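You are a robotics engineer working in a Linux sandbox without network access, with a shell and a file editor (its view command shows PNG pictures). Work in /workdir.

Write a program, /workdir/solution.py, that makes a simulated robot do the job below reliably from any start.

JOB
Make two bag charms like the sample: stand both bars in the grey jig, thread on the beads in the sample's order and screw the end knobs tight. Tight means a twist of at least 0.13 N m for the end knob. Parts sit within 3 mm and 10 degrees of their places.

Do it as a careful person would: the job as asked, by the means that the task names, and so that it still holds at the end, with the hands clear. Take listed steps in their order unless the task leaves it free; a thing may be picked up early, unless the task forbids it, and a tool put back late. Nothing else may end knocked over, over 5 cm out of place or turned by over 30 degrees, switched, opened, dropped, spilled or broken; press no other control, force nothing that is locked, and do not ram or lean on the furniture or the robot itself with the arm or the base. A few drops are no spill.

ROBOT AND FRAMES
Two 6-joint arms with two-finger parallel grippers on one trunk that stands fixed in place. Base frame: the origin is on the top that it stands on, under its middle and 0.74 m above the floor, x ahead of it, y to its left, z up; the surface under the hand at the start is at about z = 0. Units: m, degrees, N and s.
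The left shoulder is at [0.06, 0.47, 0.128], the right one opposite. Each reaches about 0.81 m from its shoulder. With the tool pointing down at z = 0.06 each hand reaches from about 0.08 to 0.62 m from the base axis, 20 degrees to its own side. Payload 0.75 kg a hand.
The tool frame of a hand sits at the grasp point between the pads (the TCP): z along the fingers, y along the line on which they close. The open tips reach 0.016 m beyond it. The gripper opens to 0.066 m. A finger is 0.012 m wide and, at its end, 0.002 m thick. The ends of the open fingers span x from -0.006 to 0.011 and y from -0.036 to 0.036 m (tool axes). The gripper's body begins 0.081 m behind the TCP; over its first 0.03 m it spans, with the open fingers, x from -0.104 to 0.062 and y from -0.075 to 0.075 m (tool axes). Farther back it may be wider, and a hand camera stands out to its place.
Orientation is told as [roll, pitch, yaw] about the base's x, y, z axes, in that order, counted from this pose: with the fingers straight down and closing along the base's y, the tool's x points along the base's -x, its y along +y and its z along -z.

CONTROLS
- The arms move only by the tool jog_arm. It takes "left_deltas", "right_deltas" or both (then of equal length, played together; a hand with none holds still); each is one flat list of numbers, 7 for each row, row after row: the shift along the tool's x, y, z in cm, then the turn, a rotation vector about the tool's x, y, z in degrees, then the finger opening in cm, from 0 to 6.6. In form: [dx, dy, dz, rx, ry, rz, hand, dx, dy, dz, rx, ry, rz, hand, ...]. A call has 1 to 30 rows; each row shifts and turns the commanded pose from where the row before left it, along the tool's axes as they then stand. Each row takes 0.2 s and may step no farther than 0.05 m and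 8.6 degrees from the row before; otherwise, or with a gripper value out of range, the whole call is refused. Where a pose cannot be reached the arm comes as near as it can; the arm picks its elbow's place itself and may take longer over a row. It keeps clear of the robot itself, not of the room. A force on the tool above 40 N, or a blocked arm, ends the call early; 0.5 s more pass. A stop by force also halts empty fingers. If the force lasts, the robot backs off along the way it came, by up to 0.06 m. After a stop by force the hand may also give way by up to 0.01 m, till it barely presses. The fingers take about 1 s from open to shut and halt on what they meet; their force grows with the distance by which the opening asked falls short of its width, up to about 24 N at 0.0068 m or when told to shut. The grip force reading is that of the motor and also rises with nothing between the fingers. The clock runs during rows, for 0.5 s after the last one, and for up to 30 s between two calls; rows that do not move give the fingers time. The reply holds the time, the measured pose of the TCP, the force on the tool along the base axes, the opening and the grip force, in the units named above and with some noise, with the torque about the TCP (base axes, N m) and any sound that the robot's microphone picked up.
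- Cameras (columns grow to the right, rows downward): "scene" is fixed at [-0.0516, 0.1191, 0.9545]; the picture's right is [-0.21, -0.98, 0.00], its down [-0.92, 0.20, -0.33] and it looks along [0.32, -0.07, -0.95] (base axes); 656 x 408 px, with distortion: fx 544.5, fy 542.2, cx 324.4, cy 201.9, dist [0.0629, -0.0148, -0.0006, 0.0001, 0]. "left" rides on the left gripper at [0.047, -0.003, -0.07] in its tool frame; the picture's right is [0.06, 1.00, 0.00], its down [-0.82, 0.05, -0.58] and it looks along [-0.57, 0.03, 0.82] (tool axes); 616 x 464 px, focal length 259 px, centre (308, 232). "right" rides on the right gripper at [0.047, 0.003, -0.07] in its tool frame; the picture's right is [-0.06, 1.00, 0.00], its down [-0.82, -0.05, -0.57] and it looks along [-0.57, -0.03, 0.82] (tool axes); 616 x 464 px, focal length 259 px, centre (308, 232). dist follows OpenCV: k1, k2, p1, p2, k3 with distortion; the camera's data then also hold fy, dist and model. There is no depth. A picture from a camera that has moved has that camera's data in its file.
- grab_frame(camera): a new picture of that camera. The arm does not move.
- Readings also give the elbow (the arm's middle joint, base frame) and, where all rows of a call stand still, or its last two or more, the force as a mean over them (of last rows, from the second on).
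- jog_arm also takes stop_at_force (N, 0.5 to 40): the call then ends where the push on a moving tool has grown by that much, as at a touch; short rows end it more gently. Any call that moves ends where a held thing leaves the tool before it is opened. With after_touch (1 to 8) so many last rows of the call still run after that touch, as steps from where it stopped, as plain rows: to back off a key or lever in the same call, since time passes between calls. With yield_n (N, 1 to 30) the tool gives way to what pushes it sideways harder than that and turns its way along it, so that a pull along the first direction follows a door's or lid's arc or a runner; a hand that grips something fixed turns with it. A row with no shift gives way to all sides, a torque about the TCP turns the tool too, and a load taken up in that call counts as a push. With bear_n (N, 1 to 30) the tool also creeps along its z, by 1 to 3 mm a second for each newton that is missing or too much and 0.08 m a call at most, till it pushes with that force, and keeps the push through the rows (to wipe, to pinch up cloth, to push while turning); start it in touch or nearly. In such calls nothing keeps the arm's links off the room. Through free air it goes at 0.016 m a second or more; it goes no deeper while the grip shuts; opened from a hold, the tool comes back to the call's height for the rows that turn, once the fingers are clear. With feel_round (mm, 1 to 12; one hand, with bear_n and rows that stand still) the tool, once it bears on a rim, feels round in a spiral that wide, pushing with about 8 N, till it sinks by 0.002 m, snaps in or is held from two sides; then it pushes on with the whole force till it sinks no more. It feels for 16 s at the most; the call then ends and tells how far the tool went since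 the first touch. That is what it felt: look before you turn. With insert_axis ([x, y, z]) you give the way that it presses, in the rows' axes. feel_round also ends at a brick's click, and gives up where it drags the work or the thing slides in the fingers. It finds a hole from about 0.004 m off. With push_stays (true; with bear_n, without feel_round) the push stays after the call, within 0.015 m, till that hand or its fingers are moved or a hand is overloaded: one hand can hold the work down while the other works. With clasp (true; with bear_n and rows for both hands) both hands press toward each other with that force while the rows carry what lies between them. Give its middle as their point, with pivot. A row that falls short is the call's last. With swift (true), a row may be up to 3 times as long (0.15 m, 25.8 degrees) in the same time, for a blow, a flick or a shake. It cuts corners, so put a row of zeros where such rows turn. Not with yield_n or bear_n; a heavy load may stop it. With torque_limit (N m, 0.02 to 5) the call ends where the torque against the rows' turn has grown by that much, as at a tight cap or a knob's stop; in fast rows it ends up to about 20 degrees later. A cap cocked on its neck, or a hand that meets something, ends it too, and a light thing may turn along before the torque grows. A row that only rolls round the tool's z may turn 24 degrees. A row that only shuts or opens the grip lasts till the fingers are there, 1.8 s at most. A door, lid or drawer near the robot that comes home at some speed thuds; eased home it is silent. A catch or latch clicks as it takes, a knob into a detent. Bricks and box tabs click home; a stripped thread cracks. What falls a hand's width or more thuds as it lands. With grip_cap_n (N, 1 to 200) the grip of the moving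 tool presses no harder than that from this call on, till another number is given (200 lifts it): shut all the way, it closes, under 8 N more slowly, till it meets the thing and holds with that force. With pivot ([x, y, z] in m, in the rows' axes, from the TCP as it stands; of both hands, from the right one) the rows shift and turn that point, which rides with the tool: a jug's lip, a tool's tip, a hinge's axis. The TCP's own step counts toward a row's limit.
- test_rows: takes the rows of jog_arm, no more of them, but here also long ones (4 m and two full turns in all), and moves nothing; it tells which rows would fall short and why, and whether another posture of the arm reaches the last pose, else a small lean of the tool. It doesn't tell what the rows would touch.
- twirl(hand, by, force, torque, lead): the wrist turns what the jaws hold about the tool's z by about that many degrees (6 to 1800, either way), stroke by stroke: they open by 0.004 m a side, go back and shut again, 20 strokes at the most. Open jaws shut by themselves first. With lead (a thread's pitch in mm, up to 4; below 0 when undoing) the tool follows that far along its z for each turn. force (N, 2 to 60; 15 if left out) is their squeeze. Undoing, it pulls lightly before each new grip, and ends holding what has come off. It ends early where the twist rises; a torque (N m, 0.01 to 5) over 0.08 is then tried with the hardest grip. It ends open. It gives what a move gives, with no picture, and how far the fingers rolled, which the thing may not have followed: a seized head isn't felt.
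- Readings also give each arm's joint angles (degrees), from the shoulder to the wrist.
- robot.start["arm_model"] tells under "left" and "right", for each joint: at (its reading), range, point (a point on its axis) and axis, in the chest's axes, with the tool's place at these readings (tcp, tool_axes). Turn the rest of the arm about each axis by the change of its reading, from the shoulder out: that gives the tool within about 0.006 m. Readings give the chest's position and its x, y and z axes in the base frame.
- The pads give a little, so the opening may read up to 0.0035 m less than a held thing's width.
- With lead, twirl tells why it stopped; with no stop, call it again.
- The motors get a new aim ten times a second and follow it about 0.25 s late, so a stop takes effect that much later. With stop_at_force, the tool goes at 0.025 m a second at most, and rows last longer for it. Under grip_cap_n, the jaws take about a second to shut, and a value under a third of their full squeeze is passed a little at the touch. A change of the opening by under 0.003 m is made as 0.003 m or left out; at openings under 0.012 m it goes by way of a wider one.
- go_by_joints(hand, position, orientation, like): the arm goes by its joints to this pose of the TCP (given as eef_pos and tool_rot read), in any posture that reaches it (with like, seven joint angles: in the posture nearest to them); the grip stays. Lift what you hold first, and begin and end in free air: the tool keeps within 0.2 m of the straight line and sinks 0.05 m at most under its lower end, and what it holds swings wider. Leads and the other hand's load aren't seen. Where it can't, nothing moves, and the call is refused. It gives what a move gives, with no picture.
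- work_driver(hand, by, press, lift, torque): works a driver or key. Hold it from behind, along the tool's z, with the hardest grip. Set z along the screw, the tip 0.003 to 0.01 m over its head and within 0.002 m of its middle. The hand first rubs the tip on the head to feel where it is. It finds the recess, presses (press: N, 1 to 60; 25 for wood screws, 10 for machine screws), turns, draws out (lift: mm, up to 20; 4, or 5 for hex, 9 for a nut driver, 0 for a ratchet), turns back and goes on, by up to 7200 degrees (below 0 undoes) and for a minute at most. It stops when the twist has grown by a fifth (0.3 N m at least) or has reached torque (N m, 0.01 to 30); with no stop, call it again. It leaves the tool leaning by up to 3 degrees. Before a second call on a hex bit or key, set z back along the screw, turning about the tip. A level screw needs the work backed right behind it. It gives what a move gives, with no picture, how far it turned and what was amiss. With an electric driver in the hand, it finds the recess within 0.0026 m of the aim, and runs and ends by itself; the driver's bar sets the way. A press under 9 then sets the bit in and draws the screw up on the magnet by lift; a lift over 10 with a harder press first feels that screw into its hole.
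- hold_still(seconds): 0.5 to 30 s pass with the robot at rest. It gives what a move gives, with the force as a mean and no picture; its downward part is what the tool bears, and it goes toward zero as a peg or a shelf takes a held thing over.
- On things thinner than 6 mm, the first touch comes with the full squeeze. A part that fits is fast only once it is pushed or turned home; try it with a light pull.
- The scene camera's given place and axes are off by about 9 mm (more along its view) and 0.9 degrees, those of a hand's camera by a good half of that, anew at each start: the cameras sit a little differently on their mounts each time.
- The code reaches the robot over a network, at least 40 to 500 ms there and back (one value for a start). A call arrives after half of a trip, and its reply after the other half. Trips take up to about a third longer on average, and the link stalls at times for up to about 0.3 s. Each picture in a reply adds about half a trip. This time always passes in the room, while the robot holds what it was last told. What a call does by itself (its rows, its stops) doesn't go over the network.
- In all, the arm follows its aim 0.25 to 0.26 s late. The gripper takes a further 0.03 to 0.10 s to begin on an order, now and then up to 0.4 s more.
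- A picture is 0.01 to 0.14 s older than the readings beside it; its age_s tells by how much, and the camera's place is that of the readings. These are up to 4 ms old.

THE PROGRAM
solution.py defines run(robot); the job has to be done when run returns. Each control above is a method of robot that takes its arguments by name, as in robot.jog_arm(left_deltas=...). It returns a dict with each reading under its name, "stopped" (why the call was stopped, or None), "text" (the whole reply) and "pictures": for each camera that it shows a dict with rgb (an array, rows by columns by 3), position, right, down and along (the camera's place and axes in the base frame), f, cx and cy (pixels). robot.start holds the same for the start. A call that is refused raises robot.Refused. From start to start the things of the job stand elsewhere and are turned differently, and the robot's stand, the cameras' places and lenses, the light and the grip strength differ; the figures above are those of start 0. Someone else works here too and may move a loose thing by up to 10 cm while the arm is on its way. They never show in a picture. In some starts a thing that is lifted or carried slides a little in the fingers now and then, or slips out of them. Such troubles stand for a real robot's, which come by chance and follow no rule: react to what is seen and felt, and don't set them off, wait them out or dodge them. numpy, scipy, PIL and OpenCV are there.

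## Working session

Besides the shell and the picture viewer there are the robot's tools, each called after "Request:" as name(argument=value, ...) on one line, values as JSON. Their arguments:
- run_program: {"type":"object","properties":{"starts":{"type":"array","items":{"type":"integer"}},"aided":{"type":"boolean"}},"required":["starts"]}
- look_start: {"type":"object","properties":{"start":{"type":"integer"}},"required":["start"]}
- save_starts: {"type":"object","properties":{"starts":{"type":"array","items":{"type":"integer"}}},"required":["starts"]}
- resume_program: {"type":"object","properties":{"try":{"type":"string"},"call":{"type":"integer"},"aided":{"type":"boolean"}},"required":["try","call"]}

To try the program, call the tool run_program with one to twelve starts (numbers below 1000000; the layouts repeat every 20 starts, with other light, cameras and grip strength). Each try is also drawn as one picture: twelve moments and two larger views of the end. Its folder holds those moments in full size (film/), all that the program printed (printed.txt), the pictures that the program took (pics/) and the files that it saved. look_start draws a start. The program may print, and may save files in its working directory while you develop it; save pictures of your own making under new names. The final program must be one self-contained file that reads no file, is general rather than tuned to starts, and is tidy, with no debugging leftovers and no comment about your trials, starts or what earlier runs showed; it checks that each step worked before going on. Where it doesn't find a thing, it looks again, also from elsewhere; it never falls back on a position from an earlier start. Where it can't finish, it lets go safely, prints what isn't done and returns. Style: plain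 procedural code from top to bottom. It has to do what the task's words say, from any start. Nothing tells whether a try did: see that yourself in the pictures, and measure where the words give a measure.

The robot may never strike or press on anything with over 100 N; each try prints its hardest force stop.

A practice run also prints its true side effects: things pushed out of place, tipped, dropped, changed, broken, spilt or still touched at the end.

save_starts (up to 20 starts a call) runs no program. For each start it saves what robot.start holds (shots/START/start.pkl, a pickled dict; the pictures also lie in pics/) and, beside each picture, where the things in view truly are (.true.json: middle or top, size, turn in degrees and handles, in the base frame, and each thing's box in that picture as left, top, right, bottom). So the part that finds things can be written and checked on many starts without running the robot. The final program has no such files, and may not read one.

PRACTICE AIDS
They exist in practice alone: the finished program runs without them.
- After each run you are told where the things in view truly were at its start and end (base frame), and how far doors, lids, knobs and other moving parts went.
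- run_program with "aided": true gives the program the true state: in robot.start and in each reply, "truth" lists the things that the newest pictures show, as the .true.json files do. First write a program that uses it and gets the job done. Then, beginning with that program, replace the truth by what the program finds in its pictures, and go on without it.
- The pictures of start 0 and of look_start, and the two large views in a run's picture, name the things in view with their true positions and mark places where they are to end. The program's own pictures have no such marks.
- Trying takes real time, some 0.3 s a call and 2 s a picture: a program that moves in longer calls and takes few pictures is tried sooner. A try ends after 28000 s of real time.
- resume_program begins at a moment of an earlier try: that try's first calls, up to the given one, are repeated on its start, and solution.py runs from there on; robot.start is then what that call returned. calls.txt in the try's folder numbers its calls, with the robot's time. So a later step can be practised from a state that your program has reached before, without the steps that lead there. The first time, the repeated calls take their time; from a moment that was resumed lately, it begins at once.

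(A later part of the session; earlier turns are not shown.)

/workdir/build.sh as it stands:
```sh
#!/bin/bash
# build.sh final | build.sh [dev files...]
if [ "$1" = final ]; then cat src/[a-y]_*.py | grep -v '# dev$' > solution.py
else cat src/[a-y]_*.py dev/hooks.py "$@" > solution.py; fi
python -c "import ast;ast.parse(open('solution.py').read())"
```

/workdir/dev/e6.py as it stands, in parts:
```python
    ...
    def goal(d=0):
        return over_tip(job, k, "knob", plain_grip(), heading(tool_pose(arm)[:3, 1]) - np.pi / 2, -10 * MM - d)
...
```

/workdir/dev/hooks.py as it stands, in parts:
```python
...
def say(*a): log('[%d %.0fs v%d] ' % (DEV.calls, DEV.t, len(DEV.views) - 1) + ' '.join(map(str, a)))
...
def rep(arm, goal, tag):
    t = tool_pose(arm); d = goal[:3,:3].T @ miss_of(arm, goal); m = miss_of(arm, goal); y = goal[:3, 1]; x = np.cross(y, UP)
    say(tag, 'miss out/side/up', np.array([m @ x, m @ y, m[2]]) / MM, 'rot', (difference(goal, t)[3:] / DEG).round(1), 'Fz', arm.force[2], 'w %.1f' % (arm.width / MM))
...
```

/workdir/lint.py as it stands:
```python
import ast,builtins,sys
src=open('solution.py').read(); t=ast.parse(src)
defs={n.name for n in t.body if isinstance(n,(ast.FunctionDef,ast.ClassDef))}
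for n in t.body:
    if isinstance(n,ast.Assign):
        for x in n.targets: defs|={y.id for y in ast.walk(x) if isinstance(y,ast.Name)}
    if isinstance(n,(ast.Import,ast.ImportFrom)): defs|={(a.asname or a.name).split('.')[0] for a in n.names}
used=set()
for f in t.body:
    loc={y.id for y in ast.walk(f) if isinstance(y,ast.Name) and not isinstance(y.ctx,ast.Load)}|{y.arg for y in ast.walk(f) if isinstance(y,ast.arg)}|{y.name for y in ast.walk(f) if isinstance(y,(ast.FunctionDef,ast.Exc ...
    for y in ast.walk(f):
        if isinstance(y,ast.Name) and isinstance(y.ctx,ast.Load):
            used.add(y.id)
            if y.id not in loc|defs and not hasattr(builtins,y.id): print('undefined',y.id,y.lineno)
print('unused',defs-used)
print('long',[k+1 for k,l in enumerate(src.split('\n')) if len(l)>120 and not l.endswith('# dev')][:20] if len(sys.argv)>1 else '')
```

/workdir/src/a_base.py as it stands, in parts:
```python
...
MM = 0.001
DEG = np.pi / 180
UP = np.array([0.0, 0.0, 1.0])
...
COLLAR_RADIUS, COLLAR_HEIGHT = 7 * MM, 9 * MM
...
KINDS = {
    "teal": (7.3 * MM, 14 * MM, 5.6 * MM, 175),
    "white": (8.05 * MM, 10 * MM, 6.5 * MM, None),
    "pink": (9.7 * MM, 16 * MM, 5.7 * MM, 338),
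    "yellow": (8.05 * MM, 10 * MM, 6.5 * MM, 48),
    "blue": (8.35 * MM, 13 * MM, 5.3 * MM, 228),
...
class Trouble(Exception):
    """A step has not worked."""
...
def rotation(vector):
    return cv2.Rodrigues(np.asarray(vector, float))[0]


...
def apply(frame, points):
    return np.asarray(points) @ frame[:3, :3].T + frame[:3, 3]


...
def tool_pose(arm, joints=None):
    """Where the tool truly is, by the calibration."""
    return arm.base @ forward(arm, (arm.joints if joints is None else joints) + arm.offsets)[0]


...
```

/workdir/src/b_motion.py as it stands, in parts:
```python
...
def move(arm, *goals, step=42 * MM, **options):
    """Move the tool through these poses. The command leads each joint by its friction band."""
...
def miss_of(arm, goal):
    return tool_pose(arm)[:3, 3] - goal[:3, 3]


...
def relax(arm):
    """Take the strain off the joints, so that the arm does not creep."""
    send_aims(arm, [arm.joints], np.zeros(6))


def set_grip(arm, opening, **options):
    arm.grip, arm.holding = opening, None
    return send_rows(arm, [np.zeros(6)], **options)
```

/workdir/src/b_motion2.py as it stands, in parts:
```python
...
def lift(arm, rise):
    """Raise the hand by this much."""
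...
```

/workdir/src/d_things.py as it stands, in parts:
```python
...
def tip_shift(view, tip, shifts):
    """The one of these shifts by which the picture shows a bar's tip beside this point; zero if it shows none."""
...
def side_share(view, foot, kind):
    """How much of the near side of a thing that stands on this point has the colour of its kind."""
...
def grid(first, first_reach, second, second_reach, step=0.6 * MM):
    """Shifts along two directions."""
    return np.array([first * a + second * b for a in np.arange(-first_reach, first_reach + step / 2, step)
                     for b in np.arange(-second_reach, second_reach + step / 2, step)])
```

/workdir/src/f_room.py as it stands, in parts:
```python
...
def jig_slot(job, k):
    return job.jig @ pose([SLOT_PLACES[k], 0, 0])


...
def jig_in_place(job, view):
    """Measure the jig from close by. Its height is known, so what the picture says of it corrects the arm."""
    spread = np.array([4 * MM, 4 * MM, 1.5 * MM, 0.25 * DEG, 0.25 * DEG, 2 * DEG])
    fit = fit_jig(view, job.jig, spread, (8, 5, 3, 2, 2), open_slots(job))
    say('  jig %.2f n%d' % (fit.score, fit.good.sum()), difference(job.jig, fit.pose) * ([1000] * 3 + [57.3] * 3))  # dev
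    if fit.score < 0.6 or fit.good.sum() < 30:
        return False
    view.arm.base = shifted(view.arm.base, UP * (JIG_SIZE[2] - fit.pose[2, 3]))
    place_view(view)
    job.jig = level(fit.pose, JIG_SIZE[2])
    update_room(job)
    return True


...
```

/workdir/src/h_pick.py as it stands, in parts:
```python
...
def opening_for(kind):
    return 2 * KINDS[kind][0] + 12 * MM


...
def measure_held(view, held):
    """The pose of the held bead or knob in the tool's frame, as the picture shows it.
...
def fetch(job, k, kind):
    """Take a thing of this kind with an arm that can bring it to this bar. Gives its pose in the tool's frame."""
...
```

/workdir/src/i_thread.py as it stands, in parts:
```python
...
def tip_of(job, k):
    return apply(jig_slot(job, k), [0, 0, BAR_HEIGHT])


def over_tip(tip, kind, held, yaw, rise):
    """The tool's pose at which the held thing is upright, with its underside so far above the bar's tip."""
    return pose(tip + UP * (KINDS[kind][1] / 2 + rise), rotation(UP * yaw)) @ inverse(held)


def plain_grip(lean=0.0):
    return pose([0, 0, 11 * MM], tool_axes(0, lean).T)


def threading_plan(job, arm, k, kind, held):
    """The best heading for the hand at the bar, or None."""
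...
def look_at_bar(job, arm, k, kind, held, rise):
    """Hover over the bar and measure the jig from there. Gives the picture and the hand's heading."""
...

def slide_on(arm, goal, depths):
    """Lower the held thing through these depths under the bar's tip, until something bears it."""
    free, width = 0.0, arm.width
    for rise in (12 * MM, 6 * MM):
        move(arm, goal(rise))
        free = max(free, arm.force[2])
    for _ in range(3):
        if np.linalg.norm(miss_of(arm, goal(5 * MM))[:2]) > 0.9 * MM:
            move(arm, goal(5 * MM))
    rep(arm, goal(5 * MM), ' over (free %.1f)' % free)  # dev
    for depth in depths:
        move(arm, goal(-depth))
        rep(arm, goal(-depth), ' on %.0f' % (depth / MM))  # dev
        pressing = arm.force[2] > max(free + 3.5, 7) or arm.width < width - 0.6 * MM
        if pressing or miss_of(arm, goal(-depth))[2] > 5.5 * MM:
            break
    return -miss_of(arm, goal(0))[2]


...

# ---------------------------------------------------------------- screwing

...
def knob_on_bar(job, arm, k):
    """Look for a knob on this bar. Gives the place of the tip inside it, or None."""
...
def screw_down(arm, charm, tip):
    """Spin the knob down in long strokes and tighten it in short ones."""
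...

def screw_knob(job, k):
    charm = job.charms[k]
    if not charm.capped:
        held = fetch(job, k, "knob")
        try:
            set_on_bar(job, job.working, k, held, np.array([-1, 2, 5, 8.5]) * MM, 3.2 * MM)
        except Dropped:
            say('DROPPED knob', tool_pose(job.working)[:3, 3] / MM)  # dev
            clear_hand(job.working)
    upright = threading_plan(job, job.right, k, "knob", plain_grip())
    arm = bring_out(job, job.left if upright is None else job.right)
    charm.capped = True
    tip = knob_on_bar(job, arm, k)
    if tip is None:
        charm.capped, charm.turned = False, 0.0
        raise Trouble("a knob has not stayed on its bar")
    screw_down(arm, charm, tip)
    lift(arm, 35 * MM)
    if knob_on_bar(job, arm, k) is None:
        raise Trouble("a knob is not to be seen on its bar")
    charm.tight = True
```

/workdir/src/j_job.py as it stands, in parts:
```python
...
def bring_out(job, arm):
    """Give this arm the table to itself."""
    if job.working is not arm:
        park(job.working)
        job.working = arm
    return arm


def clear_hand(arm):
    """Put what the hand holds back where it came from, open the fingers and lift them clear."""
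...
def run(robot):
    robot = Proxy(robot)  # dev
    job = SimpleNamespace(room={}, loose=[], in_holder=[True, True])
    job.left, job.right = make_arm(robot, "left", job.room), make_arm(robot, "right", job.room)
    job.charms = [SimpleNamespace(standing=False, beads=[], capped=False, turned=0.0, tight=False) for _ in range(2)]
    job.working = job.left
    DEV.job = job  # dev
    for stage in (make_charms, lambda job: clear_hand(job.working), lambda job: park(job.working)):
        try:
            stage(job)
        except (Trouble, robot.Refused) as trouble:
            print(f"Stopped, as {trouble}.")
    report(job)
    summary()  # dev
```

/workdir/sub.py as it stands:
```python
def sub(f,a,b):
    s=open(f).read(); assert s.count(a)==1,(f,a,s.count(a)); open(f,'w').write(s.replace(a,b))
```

```bash
cd /workdir && python - <<'E'
from sub import sub
s=open('src/i_thread.py').read()
i=s.index('def slide_on('); j=s.index('# ---------------------------------------------------------------- screwing')
s=s[:i]+'''def slide_on(arm, goal, deepest):
    """Lower the held thing in short steps until something bears it. Gives its depth under the bar's tip."""
    free, width = 3.5, arm.width
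    for rise in np.array([19, 12, 8, 5, 2.5, 0, -2.5, -5, -8, -12, -19]) * MM:
        if rise < -deepest or miss_of(arm, goal(rise))[2] < 1.5 * MM:
            continue
        move(arm, goal(rise))
        rep(arm, goal(rise), ' at %.1f' % (rise / MM))  # dev
        if rise > 6 * MM:
            free = max(free, arm.force[2])
        elif arm.force[2] > free + 3.5 or arm.width < width - 0.6 * MM or miss_of(arm, goal(rise))[2] > 6.5 * MM:
            break
    return -miss_of(arm, goal(0))[2]


def set_on_bar(job, arm, k, held):
    """Lower the held thing over the bar's tip, let go of it and lift the hand."""
    kind = arm.holding
    deepest, enough = (9 * MM, 3.2 * MM) if kind == "knob" else (20 * MM, 8 * MM)
    around = grid(np.eye(3)[0], 5 * MM, np.eye(3)[1], 5 * MM, 0.2 * MM)
    for ahead, aside in np.array([[0, 0], [0, 0], [1.5, 0], [-1.5, 0], [0, 0], [0, 1.3], [0, -1.3], [3, 0], [-3, 0]]):
        view, yaw = look_at_bar(job, arm, k, kind, held, 30 * MM)
        held = measure_held(view, held)
        tip = tip_of(job, k) + tip_shift(view, tip_of(job, k), around)
        say('  AIM', np.round(apply(view.tool, held[:3, 3]) - tip, 5).tolist(), 'yaw %.0f' % (yaw / DEG))  # dev
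        aim = tip + rotation(UP * yaw) @ [ahead * MM, aside * MM, 0]
        if slide_on(arm, lambda rise: over_tip(aim, kind, held, yaw, rise), deepest) > enough:
            relax(arm)
            set_grip(arm, opening_for(kind))
            lift(arm, deepest + 25 * MM)
            return
        say('MISSED', kind)  # dev
        lift(arm, 15 * MM)
    raise Trouble(f"a {kind} part does not go onto its bar")


def load_bar(job, k, kind):
    """Bring a part to the bar, unless one was let go there and has not been looked at yet."""
    charm = job.charms[k]
    if charm.last_grip is None:
        held = fetch(job, k, kind)
        try:
            set_on_bar(job, job.working, k, held)
        except Dropped:
            say('DROPPED', kind, tool_pose(job.working)[:3, 3] / MM)  # dev
            clear_hand(job.working)
        charm.last_grip = held


def thread_bead(job, k, kind):
    load_bar(job, k, kind)
    charm = job.charms[k]
    view, _ = look_at_bar(job, job.working, k, kind, charm.last_grip, 26 * MM)
    charm.last_grip = None
    foot = apply(jig_slot(job, k), UP * (COLLAR_HEIGHT + sum(KINDS[bead][1] for bead in charm.beads)))
    say('THREADED', kind, '%.2f' % side_share(view, foot, kind))  # dev
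    if side_share(view, foot, kind) < 0.45:
        raise Trouble(f"a {kind} bead has not got onto its bar")
    charm.beads.append(kind)


'''+s[j:]
i=s.index('def screw_knob(')
s=s[:i]+'''def screw_knob(job, k):
    load_bar(job, k, "knob")
    charm = job.charms[k]
    upright = threading_plan(job, job.right, k, "knob", plain_grip())
    arm = bring_out(job, job.left if upright is None else job.right)
    tip = knob_on_bar(job, arm, k)
    if tip is None:
        charm.last_grip, charm.turned = None, 0.0
        raise Trouble("a knob has not stayed on its bar")
    screw_down(arm, charm, tip)
    lift(arm, 35 * MM)
    if knob_on_bar(job, arm, k) is None:
        raise Trouble("a knob is not to be seen on its bar")
    charm.tight = True
'''
open('src/i_thread.py','w').write(s)
sub('src/j_job.py','capped=False, turned','last_grip=None, turned')
sub('src/f_room.py','fit.good.sum() < 30','fit.good.sum() < 20')
E
./build.sh; python lint.py; grep -h -E "KNOB|regrip|TIGHT" runs/037_start28/log.txt runs/037_start33/log.txt | cut -c1-100 | awk '/KNOB/{print; next} /regrip/{gsub(/[\[\]]/," "); printf "(%s %s %s) ", $7,$8,$9} /TIGHT/{print ""}'; grep -h "dz" runs/037*/log.txt | awk '{printf "%s/%s ",$5,$8}' | cut -c1-900
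```

```text
unused {'restore', 'traceback', 'extra', 'dev_drop', 'time', 'COLLAR_RADIUS', 'TAB_SIZE', 'truth'}
long 
[452 561s v108] KNOB on bar 0.68 c1.00 s0.79 [-0.47 -0.31 -0.04]
(-0.52 -0.5 1.05) (-0.88 0.55 0.16) (-1.1 0.31 0.46) (0.05 -1.09 0.99) (-0.61 -0.69 0.96) (-0.46 0.72 0.07) (0.63 0.85 0.3) (-0.43 -0.93 1.06) (0.24 0.41 0.5) (-0.14 1.02 -1.04) (-0.22 1.1 -0.39) (-0.89 0.28 -1.36) (0.04 0.04 -2.14) 
[556 718s v109] KNOB on bar 0.62 c1.00 s0.79 [-0.6   0.19 -0.02]
[582 752s v115] KNOB on bar 0.60 c1.00 s0.80 [-1.01  0.07 -0.02]
(-0.02 0.47 -1.03) (-0.66 0.91 0.9) (-0.14 -0.15 -0.53) (-0.27 -0.83 -0.21) (0.44 -0.92 -0.34) (0.69 -0.63 0.34) (-0.5 -0.56 -0.26) (0.55 -0.83 0.62) (0.53 -1.05 0.48) (0.8 -0.72 0.44) (0.88 0.84 0.85) (0.12 -0.2 -0.43) (0.17 -0.49 -0.75) (-1.01 -0.39 -0.62) (-0.94 -0.6 -0.82) 
[702 927s v116] KNOB on bar 0.65 c1.00 s0.78 [-0.79  0.05 -0.07]
[436 514s v110] KNOB on bar 0.75 c1.00 s0.81 [-0.41 -0.38 -0.1 ]
(-0.2 -1.01 0.69) (0.4 -0.57 1.26) (-0.4 0.42 0.86) (0.39 -0.7 -0.93) (0.4 0.33 1.54) (0.38 0.9 -0.31) (-0.4 0.5 1.99) (-0.13 -0.81 0.05) (-0.11 0.38 0.4) (0.46 -0.69 -1.59) (0.67 -0.17 0.01) (0.01 -0.85 -1.57) (-0.05 0.34 -1.5) 
[557 680s v111] KNOB on bar 0.85 c1.00 s0.82 [ 0.19 -0.35 -0.13]
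[583 708s v117] KNOB on bar 0.70 c1.00 s0.84 [-0.19 -0.64 -0.09]
(-0.19 -0.02 -1.67) (-0.91 -0.26 -0.31) (-0.03 -0.73 -1.75) (-0.27 0.51 -1.15) (-0.35 -0.89 0.87) (-0.42 -1.16 0.54) (-0.04 -0.46 2.01) (-0.04 -0.95 1.2) (1.27 -0.21 -0.1) (-0.41 0.8 0.07) (-0.77 0.19 -1.03) (-1.13 0.53 0.02) (-0.35 0.59 0.) 
[683 854s v118] KNOB on bar 0.68 c1.00 s0.81 [-0.29 -0.41 -0.07]
-0.0/1.5 -2.0/0.0 -1.8/-2.0 -0.0/-0.9 -0.8/-0.9 -1.0/-1.0 0.0/-1.2 -0.3/-0.3 -0.3/-0.1 0.0/-0.5 -0.8/-0.6 -0.8/-0.5 0.0/-2.6 -1.0/-2.7 -1.0/-2.6 0.0/1.8 -0.4/-1.1 -0.7/-2.5 0.0/0.5 -0.7/-0.9 -0.6/-0.7 0.0/-0.6 -0.7/-0.8 -0.3/-0.6 -0.0/-0.8 -1.1/-1.7 -1.3/-1.4 -0.0/-0.7 -0.9/-3.4 -1.0/-2.0 -0.9/-3.6 -0.0/-1.6 0.5/-3.3 0.7/-1.2 0.0/-2.2 1.0/-1.7 1.2/-0.8 -0.0/-1.1 0.4/-0.9 -0.9/0.4 0.0/0.8 -1.0/-0.6 -0.9/-0.5 -0.7/-0.3 0.0/0.4 -0.7/-0.3 -0.6/-0.5 -0.0/0.6 -0.3/-0.5 -0.2/-0.7 0.0/0.0 -0.5/-0.3 -0.5/-0.6 -0.0/-0.0 -0.2/-0.3 -0.5/-0.5 0.0/0.4 -0.4/-0.4 -0.3/-0.7 0.0/-0.7 0.5/-0.1 0.2/0.1 -0.0/-0.4 0.2/-0.0 0.3/0.4 -0.0/-0.2 -0.1/-0.0 -0.0/0.3 0.1/0.3 0.0/-0.4 1.1/0.3 0.3/0.2 0.5/0.4 -0.0/-0.3 0.2/-0.1 0.2/0.2 -0.0/-0.5 -0.3/0.2 -0.1/0.1 0.0/1.6 -0.6/-0.7 -1.2/1.5 0.0/2.2 0.6/0.3 0.5/0.4 0.4/0.4 0.0/0.4 -0.6/0.2 -0.4/0.4 -0.0/1.6 -0.3/0.1 -0.4/0.3 0.0/-2.6 -0.2/-1.9 -0.2/-0.5 0.0/-2.9 -0.0/2.1
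```

Request:
run_program(starts=[32,34,35,36], aided=true)

```text
start 32: the program ran to its end; ended at 808 s after 660 calls; force stops 0; side effects: none; picture: runs/038_start32/film.png
truly, at the start (base frame, m): beading jig middle [0.159, -0.142, 0.012], turned -95.0 degrees; charm bar middle [0.302, -0.057, 0.055], turned -73.0 degrees; teal bead middle [0.247, 0.191, 0.011], turned 72.0 degrees; white bead middle [0.221, 0.109, 0.009], turned 72.0 degrees; pink bead middle [0.159, 0.219, 0.012], turned 72.0 degrees; yellow bead middle [0.133, 0.137, 0.009], turned 72.0 degrees; blue bead middle [0.146, 0.178, 0.011], turned 72.0 degrees; charm bar middle [0.317, -0.105, 0.055], turned -73.0 degrees; teal bead middle [0.216, 0.246, 0.011], turned 72.0 degrees; white bead middle [0.19, 0.164, 0.009], turned 72.0 degrees; pink bead middle [0.177, 0.123, 0.012], turned 72.0 degrees; yellow bead middle [0.172, 0.26, 0.009], turned 72.0 degrees; blue bead middle [0.234, 0.15, 0.011], turned 72.0 degrees; end knob middle [0.247, -0.172, 0.008], turned 104.0 degrees; end knob middle [0.2, -0.29, 0.008], turned 171.0 degrees; sample charm middle [0.421, -0.007, 0.075], turned -69.0 degrees
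truly, at the end (base frame, m): beading jig middle [0.159, -0.142, 0.012], turned -95.0 degrees; charm bar middle [0.162, -0.107, 0.057], turned -98.0 degrees; teal bead middle [0.162, -0.106, 0.04], turned 91.0 degrees; white bead middle [0.156, -0.176, 0.052], turned 121.0 degrees; pink bead middle [0.163, -0.107, 0.065], turned 45.0 degrees; yellow bead middle [0.157, -0.177, 0.078], turned 114.0 degrees; blue bead middle [0.156, -0.177, 0.089], turned 100.0 degrees; charm bar middle [0.156, -0.177, 0.057], turned -97.0 degrees; teal bead middle [0.156, -0.177, 0.04], turned 96.0 degrees; white bead middle [0.162, -0.108, 0.052], turned 54.0 degrees; pink bead middle [0.156, -0.177, 0.065], turned 116.0 degrees; yellow bead middle [0.162, -0.107, 0.078], turned 56.0 degrees; blue bead middle [0.162, -0.107, 0.089], turned 51.0 degrees; end knob middle [0.156, -0.177, 0.104], turned 94.0 degrees; end knob middle [0.162, -0.107, 0.104], turned 47.0 degrees; rack side middle [0.312, -0.455, 0.085], turned -90.0 degrees
Charm 1 is done.
Charm 2 is done.
0 events; ['turned 2266 [0.14, 0.26, 0.1]', 'turned 2270 [0.16, 0.2, 0.15]']

start 34: the program ran to its end; ended at 825 s after 679 calls; force stops 0; side effects: none; picture: runs/038_start34/film.png
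truly, at the start (base frame, m): beading jig middle [0.168, -0.04, 0.012], turned -30.0 degrees; charm bar middle [0.224, -0.158, 0.055], turned -57.0 degrees; teal bead middle [0.46, 0.189, 0.011], turned 85.0 degrees; white bead middle [0.452, 0.104, 0.009], turned 85.0 degrees; pink bead middle [0.368, 0.198, 0.012], turned 85.0 degrees; yellow bead middle [0.36, 0.112, 0.009], turned 85.0 degrees; blue bead middle [0.364, 0.155, 0.011], turned 85.0 degrees; charm bar middle [0.251, -0.2, 0.055], turned -57.0 degrees; teal bead middle [0.418, 0.236, 0.011], turned 85.0 degrees; white bead middle [0.41, 0.151, 0.009], turned 85.0 degrees; pink bead middle [0.406, 0.108, 0.012], turned 85.0 degrees; yellow bead middle [0.372, 0.24, 0.009], turned 85.0 degrees; blue bead middle [0.456, 0.146, 0.011], turned 85.0 degrees; end knob middle [0.383, -0.103, 0.008], turned 164.0 degrees; end knob middle [0.306, -0.315, 0.008], turned 171.0 degrees; red bead middle [0.414, 0.193, 0.012], turned 85.0 degrees
truly, at the end (base frame, m): beading jig middle [0.168, -0.04, 0.012], turned -30.0 degrees; charm bar middle [0.198, -0.057, 0.057], turned -33.0 degrees; teal bead middle [0.199, -0.058, 0.04], turned 74.0 degrees; white bead middle [0.199, -0.058, 0.052], turned 94.0 degrees; pink bead middle [0.198, -0.058, 0.065], turned 66.0 degrees; yellow bead middle [0.138, -0.022, 0.078], turned 55.0 degrees; blue bead middle [0.138, -0.022, 0.089], turned 40.0 degrees; charm bar middle [0.138, -0.022, 0.057], turned 148.0 degrees; teal bead middle [0.138, -0.023, 0.04], turned 87.0 degrees; white bead middle [0.138, -0.023, 0.052], turned 41.0 degrees; pink bead middle [0.138, -0.022, 0.065], turned -35.0 degrees; yellow bead middle [0.198, -0.058, 0.078], turned 31.0 degrees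; blue bead middle [0.198, -0.058, 0.089], turned 39.0 degrees; end knob middle [0.138, -0.022, 0.104], turned -5.0 degrees; end knob middle [0.198, -0.057, 0.104], turned 135.0 degrees; rack side middle [0.312, -0.455, 0.085], turned -90.0 degrees
Charm 1 is done.
Charm 2 is done.
[321 372s v84] NOT PICKED pink
1 events; ['turned 2269 [0.2, 0.23, 0.19]', 'turned 2282 [0.16, 0.14, 0.14]']

start 35: the program ran to its end; ended at 876 s after 680 calls; force stops 0; side effects: none; picture: runs/038_start35/film.png
truly, at the start (base frame, m): beading jig middle [0.206, -0.055, 0.012], turned -160.0 degrees; charm bar middle [0.175, -0.171, 0.055], turned -122.0 degrees; teal bead middle [0.246, 0.179, 0.011], turned 117.0 degrees; white bead middle [0.285, 0.102, 0.009], turned 117.0 degrees; pink bead middle [0.164, 0.137, 0.012], turned 117.0 degrees; yellow bead middle [0.203, 0.061, 0.009], turned 117.0 degrees; blue bead middle [0.183, 0.099, 0.011], turned 117.0 degrees; charm bar middle [0.148, -0.214, 0.055], turned -122.0 degrees; teal bead middle [0.185, 0.196, 0.011], turned 117.0 degrees; white bead middle [0.224, 0.12, 0.009], turned 117.0 degrees; pink bead middle [0.244, 0.081, 0.012], turned 117.0 degrees; yellow bead middle [0.144, 0.176, 0.009], turned 117.0 degrees; blue bead middle [0.265, 0.141, 0.011], turned 117.0 degrees; end knob middle [0.246, -0.198, 0.008], turned -50.0 degrees; end knob middle [0.326, -0.271, 0.008], turned 51.0 degrees; sample charm middle [0.402, -0.021, 0.075], turned -126.0 degrees
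truly, at the end (base frame, m): beading jig middle [0.206, -0.055, 0.012], turned -160.0 degrees; charm bar middle [0.239, -0.043, 0.057], turned -162.0 degrees; teal bead middle [0.239, -0.043, 0.04], turned 102.0 degrees; white bead middle [0.239, -0.043, 0.052], turned 81.0 degrees; pink bead middle [0.239, -0.043, 0.065], turned 88.0 degrees; yellow bead middle [0.238, -0.043, 0.078], turned -83.0 degrees; blue bead middle [0.239, -0.043, 0.089], turned 112.0 degrees; charm bar middle [0.173, -0.067, 0.057], turned -162.0 degrees; teal bead middle [0.174, -0.067, 0.04], turned 93.0 degrees; white bead middle [0.174, -0.068, 0.052], turned 100.0 degrees; pink bead middle [0.174, -0.068, 0.065], turned 38.0 degrees; yellow bead middle [0.174, -0.068, 0.078], turned 101.0 degrees; blue bead middle [0.174, -0.068, 0.089], turned 89.0 degrees; end knob middle [0.173, -0.067, 0.104], turned -45.0 degrees; end knob middle [0.239, -0.043, 0.104], turned 30.0 degrees; rack side middle [0.312, -0.455, 0.085], turned -90.0 degrees
Charm 1 is done.
Charm 2 is done.
[135 204s v42] MISSED teal
[222 295s v61] MISSED yellow
2 events; ['turned 2266 [0.11, 0.15, 0.17]', 'turned 2282 [0.12, 0.15, 0.13]']

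start 36: the program ran to its end; ended at 810 s after 651 calls; force stops 0; side effects: none; picture: runs/038_start36/film.png
truly, at the start (base frame, m): beading jig middle [0.165, -0.053, 0.012], turned 26.0 degrees; charm bar middle [0.148, -0.155, 0.055], turned -101.0 degrees; teal bead middle [0.248, 0.149, 0.011], turned 58.0 degrees; white bead middle [0.203, 0.076, 0.009], turned 58.0 degrees; pink bead middle [0.17, 0.197, 0.012], turned 58.0 degrees; yellow bead middle [0.125, 0.125, 0.009], turned 58.0 degrees; blue bead middle [0.148, 0.161, 0.011], turned 58.0 degrees; charm bar middle [0.139, -0.204, 0.055], turned -101.0 degrees; teal bead middle [0.232, 0.209, 0.011], turned 58.0 degrees; white bead middle [0.187, 0.137, 0.009], turned 58.0 degrees; pink bead middle [0.164, 0.1, 0.012], turned 58.0 degrees; yellow bead middle [0.193, 0.234, 0.009], turned 58.0 degrees; blue bead middle [0.226, 0.112, 0.011], turned 58.0 degrees; end knob middle [0.247, -0.163, 0.008], turned 55.0 degrees; end knob middle [0.247, -0.292, 0.008], turned -86.0 degrees; sample charm middle [0.409, -0.093, 0.075], turned -59.0 degrees
truly, at the end (base frame, m): beading jig middle [0.165, -0.053, 0.012], turned 26.0 degrees; charm bar middle [0.197, -0.038, 0.057], turned -157.0 degrees; teal bead middle [0.197, -0.037, 0.04], turned 86.0 degrees; white bead middle [0.197, -0.038, 0.052], turned 133.0 degrees; pink bead middle [0.197, -0.038, 0.065], turned 98.0 degrees; yellow bead middle [0.134, -0.068, 0.078], turned 52.0 degrees; blue bead middle [0.134, -0.068, 0.089], turned 54.0 degrees; charm bar middle [0.134, -0.068, 0.057], turned -157.0 degrees; teal bead middle [0.134, -0.069, 0.04], turned 75.0 degrees; white bead middle [0.134, -0.069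, 0.052], turned 69.0 degrees; pink bead middle [0.134, -0.067, 0.065], turned 41.0 degrees; yellow bead middle [0.197, -0.038, 0.078], turned 22.0 degrees; blue bead middle [0.197, -0.038, 0.089], turned 41.0 degrees; end knob middle [0.134, -0.068, 0.104], turned 47.0 degrees; end knob middle [0.197, -0.038, 0.104], turned -82.0 degrees; rack side middle [0.262, -0.455, 0.085], turned -90.0 degrees
Charm 1 is done.
Charm 2 is done.
0 events; ['turned 2277 [0.15, 0.09, 0.2]', 'turned 2281 [0.12, 0.12, 0.15]']
```

```bash
cd /workdir && cp solution.py sol_038.py; grep -B14 "NOT PICKED" runs/038_start34/log.txt | cut -c1-130; grep -B9 "MISSED" runs/038_start35/log.txt | cut -c1-130 | grep -E "at |MISS|tip"
```

```text
[304 356s v81]  at 5.0 miss out/side/up [-0.47 -0.73 -0.54] rot [ 0.1  0.2 -0.4] Fz 2.4 w 15.4
[305 356s v81]  at 2.5 miss out/side/up [ 0.76  0.35 -0.18] rot [-0.1 -0.1  0.2] Fz 3.3 w 15.4
[306 357s v81]  at 0.0 miss out/side/up [-0.44  0.34 -0.59] rot [-0.1  0.1  0.2] Fz 2.9 w 15.4
[307 358s v81]  at -2.5 miss out/side/up [-0.31 -0.61 -0.58] rot [ 0.2  0.4 -0. ] Fz -0.4 w 15.4
[308 359s v81]  at -5.0 miss out/side/up [0.74 0.61 1.  ] rot [-0.1 -0.1 -0.1] Fz -0.9 w 15.4
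[309 360s v81]  at -8.0 miss out/side/up [1.71 0.81 1.31] rot [-0.  -0.4 -0. ] Fz 2.3 w 15.4
[310 361s v81]  at -12.0 miss out/side/up [-0.58  0.76 -1.82] rot [-0.   0.  -0.1] Fz 2.6 w 15.4
[311 362s v81]  at -19.0 miss out/side/up [-1.11 -0.61  1.42] rot [ 0.3  0.  -0.1] Fz 3.5 w 15.4
[316 365s v82]   jig 0.79 n75 [ 0.11 -0.08  0.67  0.01  0.01 -0.13]
[316 365s v82] THREADED white 1.00
[316 365s v82]   chose cost 0.00 room 15 {'yaw': -46, 'lean': 0}
[318 369s v83]    pink fit 0.80 c1.00 s0.88 [-1.07  0.91  2.16] true [406, 108, 12] tilt 0
[318 369s v83]       dz 0.0 size dz 2.2
[320 371s v84]    pink fit 0.32 c0.00 s0.23 [-2.05  2.54  1.26] true [450, 195, 12] tilt 0
[321 372s v84] NOT PICKED pink
[128 197s v42]   tip 0.78 [0.2 1.2 0. ]
[129 198s v42]  at 19.0 miss out/side/up [ 0.51 -1.74 -0.72] rot [-0.2  0.1  0.3] Fz 5.4 w 13.3
[130 199s v42]  at 12.0 miss out/side/up [-0.17 -0.02 -0.03] rot [0.1 0.1 0.1] Fz 4.0 w 13.3
[131 200s v42]  at 8.0 miss out/side/up [0.26 0.11 0.46] rot [ 0.1 -0.  -0. ] Fz 3.5 w 13.3
[132 201s v42]  at 5.0 miss out/side/up [-0.62  0.33 -0.03] rot [ 0.1 -0.  -0.1] Fz 2.9 w 13.3
[133 202s v42]  at 2.5 miss out/side/up [-1.42  1.35 -1.59] rot [-0.2  0.2 -0.1] Fz -0.9 w 13.3
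[134 203s v42]  at -2.5 miss out/side/up [0.57 1.11 2.3 ] rot [-0.2 -0.2 -0.1] Fz 3.8 w 13.3
[135 204s v42]  at -5.0 miss out/side/up [ 2.27 -0.51  4.62] rot [ 0.3 -0.7 -0. ] Fz 12.0 w 13.3
[135 204s v42] MISSED teal
[218 291s v61]   tip 0.75 [-0.   0.8  0. ]
[219 292s v61]  at 19.0 miss out/side/up [ 0.05 -0.89  0.06] rot [-0.1  0.3  0.1] Fz 4.3 w 15.1
[220 293s v61]  at 12.0 miss out/side/up [ 0.09 -1.56  0.02] rot [ 0.2 -0.2  0.2] Fz 4.8 w 15.1
[221 294s v61]  at 8.0 miss out/side/up [-0.65 -0.21 -3.46] rot [ 0.1 -0.1  0.4] Fz 3.2 w 15.1
[222 295s v61]  at 2.5 miss out/side/up [0.15 0.57 6.75] rot [-0.1 -0.4  0.1] Fz -4.6 w 15.1
[222 295s v61] MISSED yellow
```

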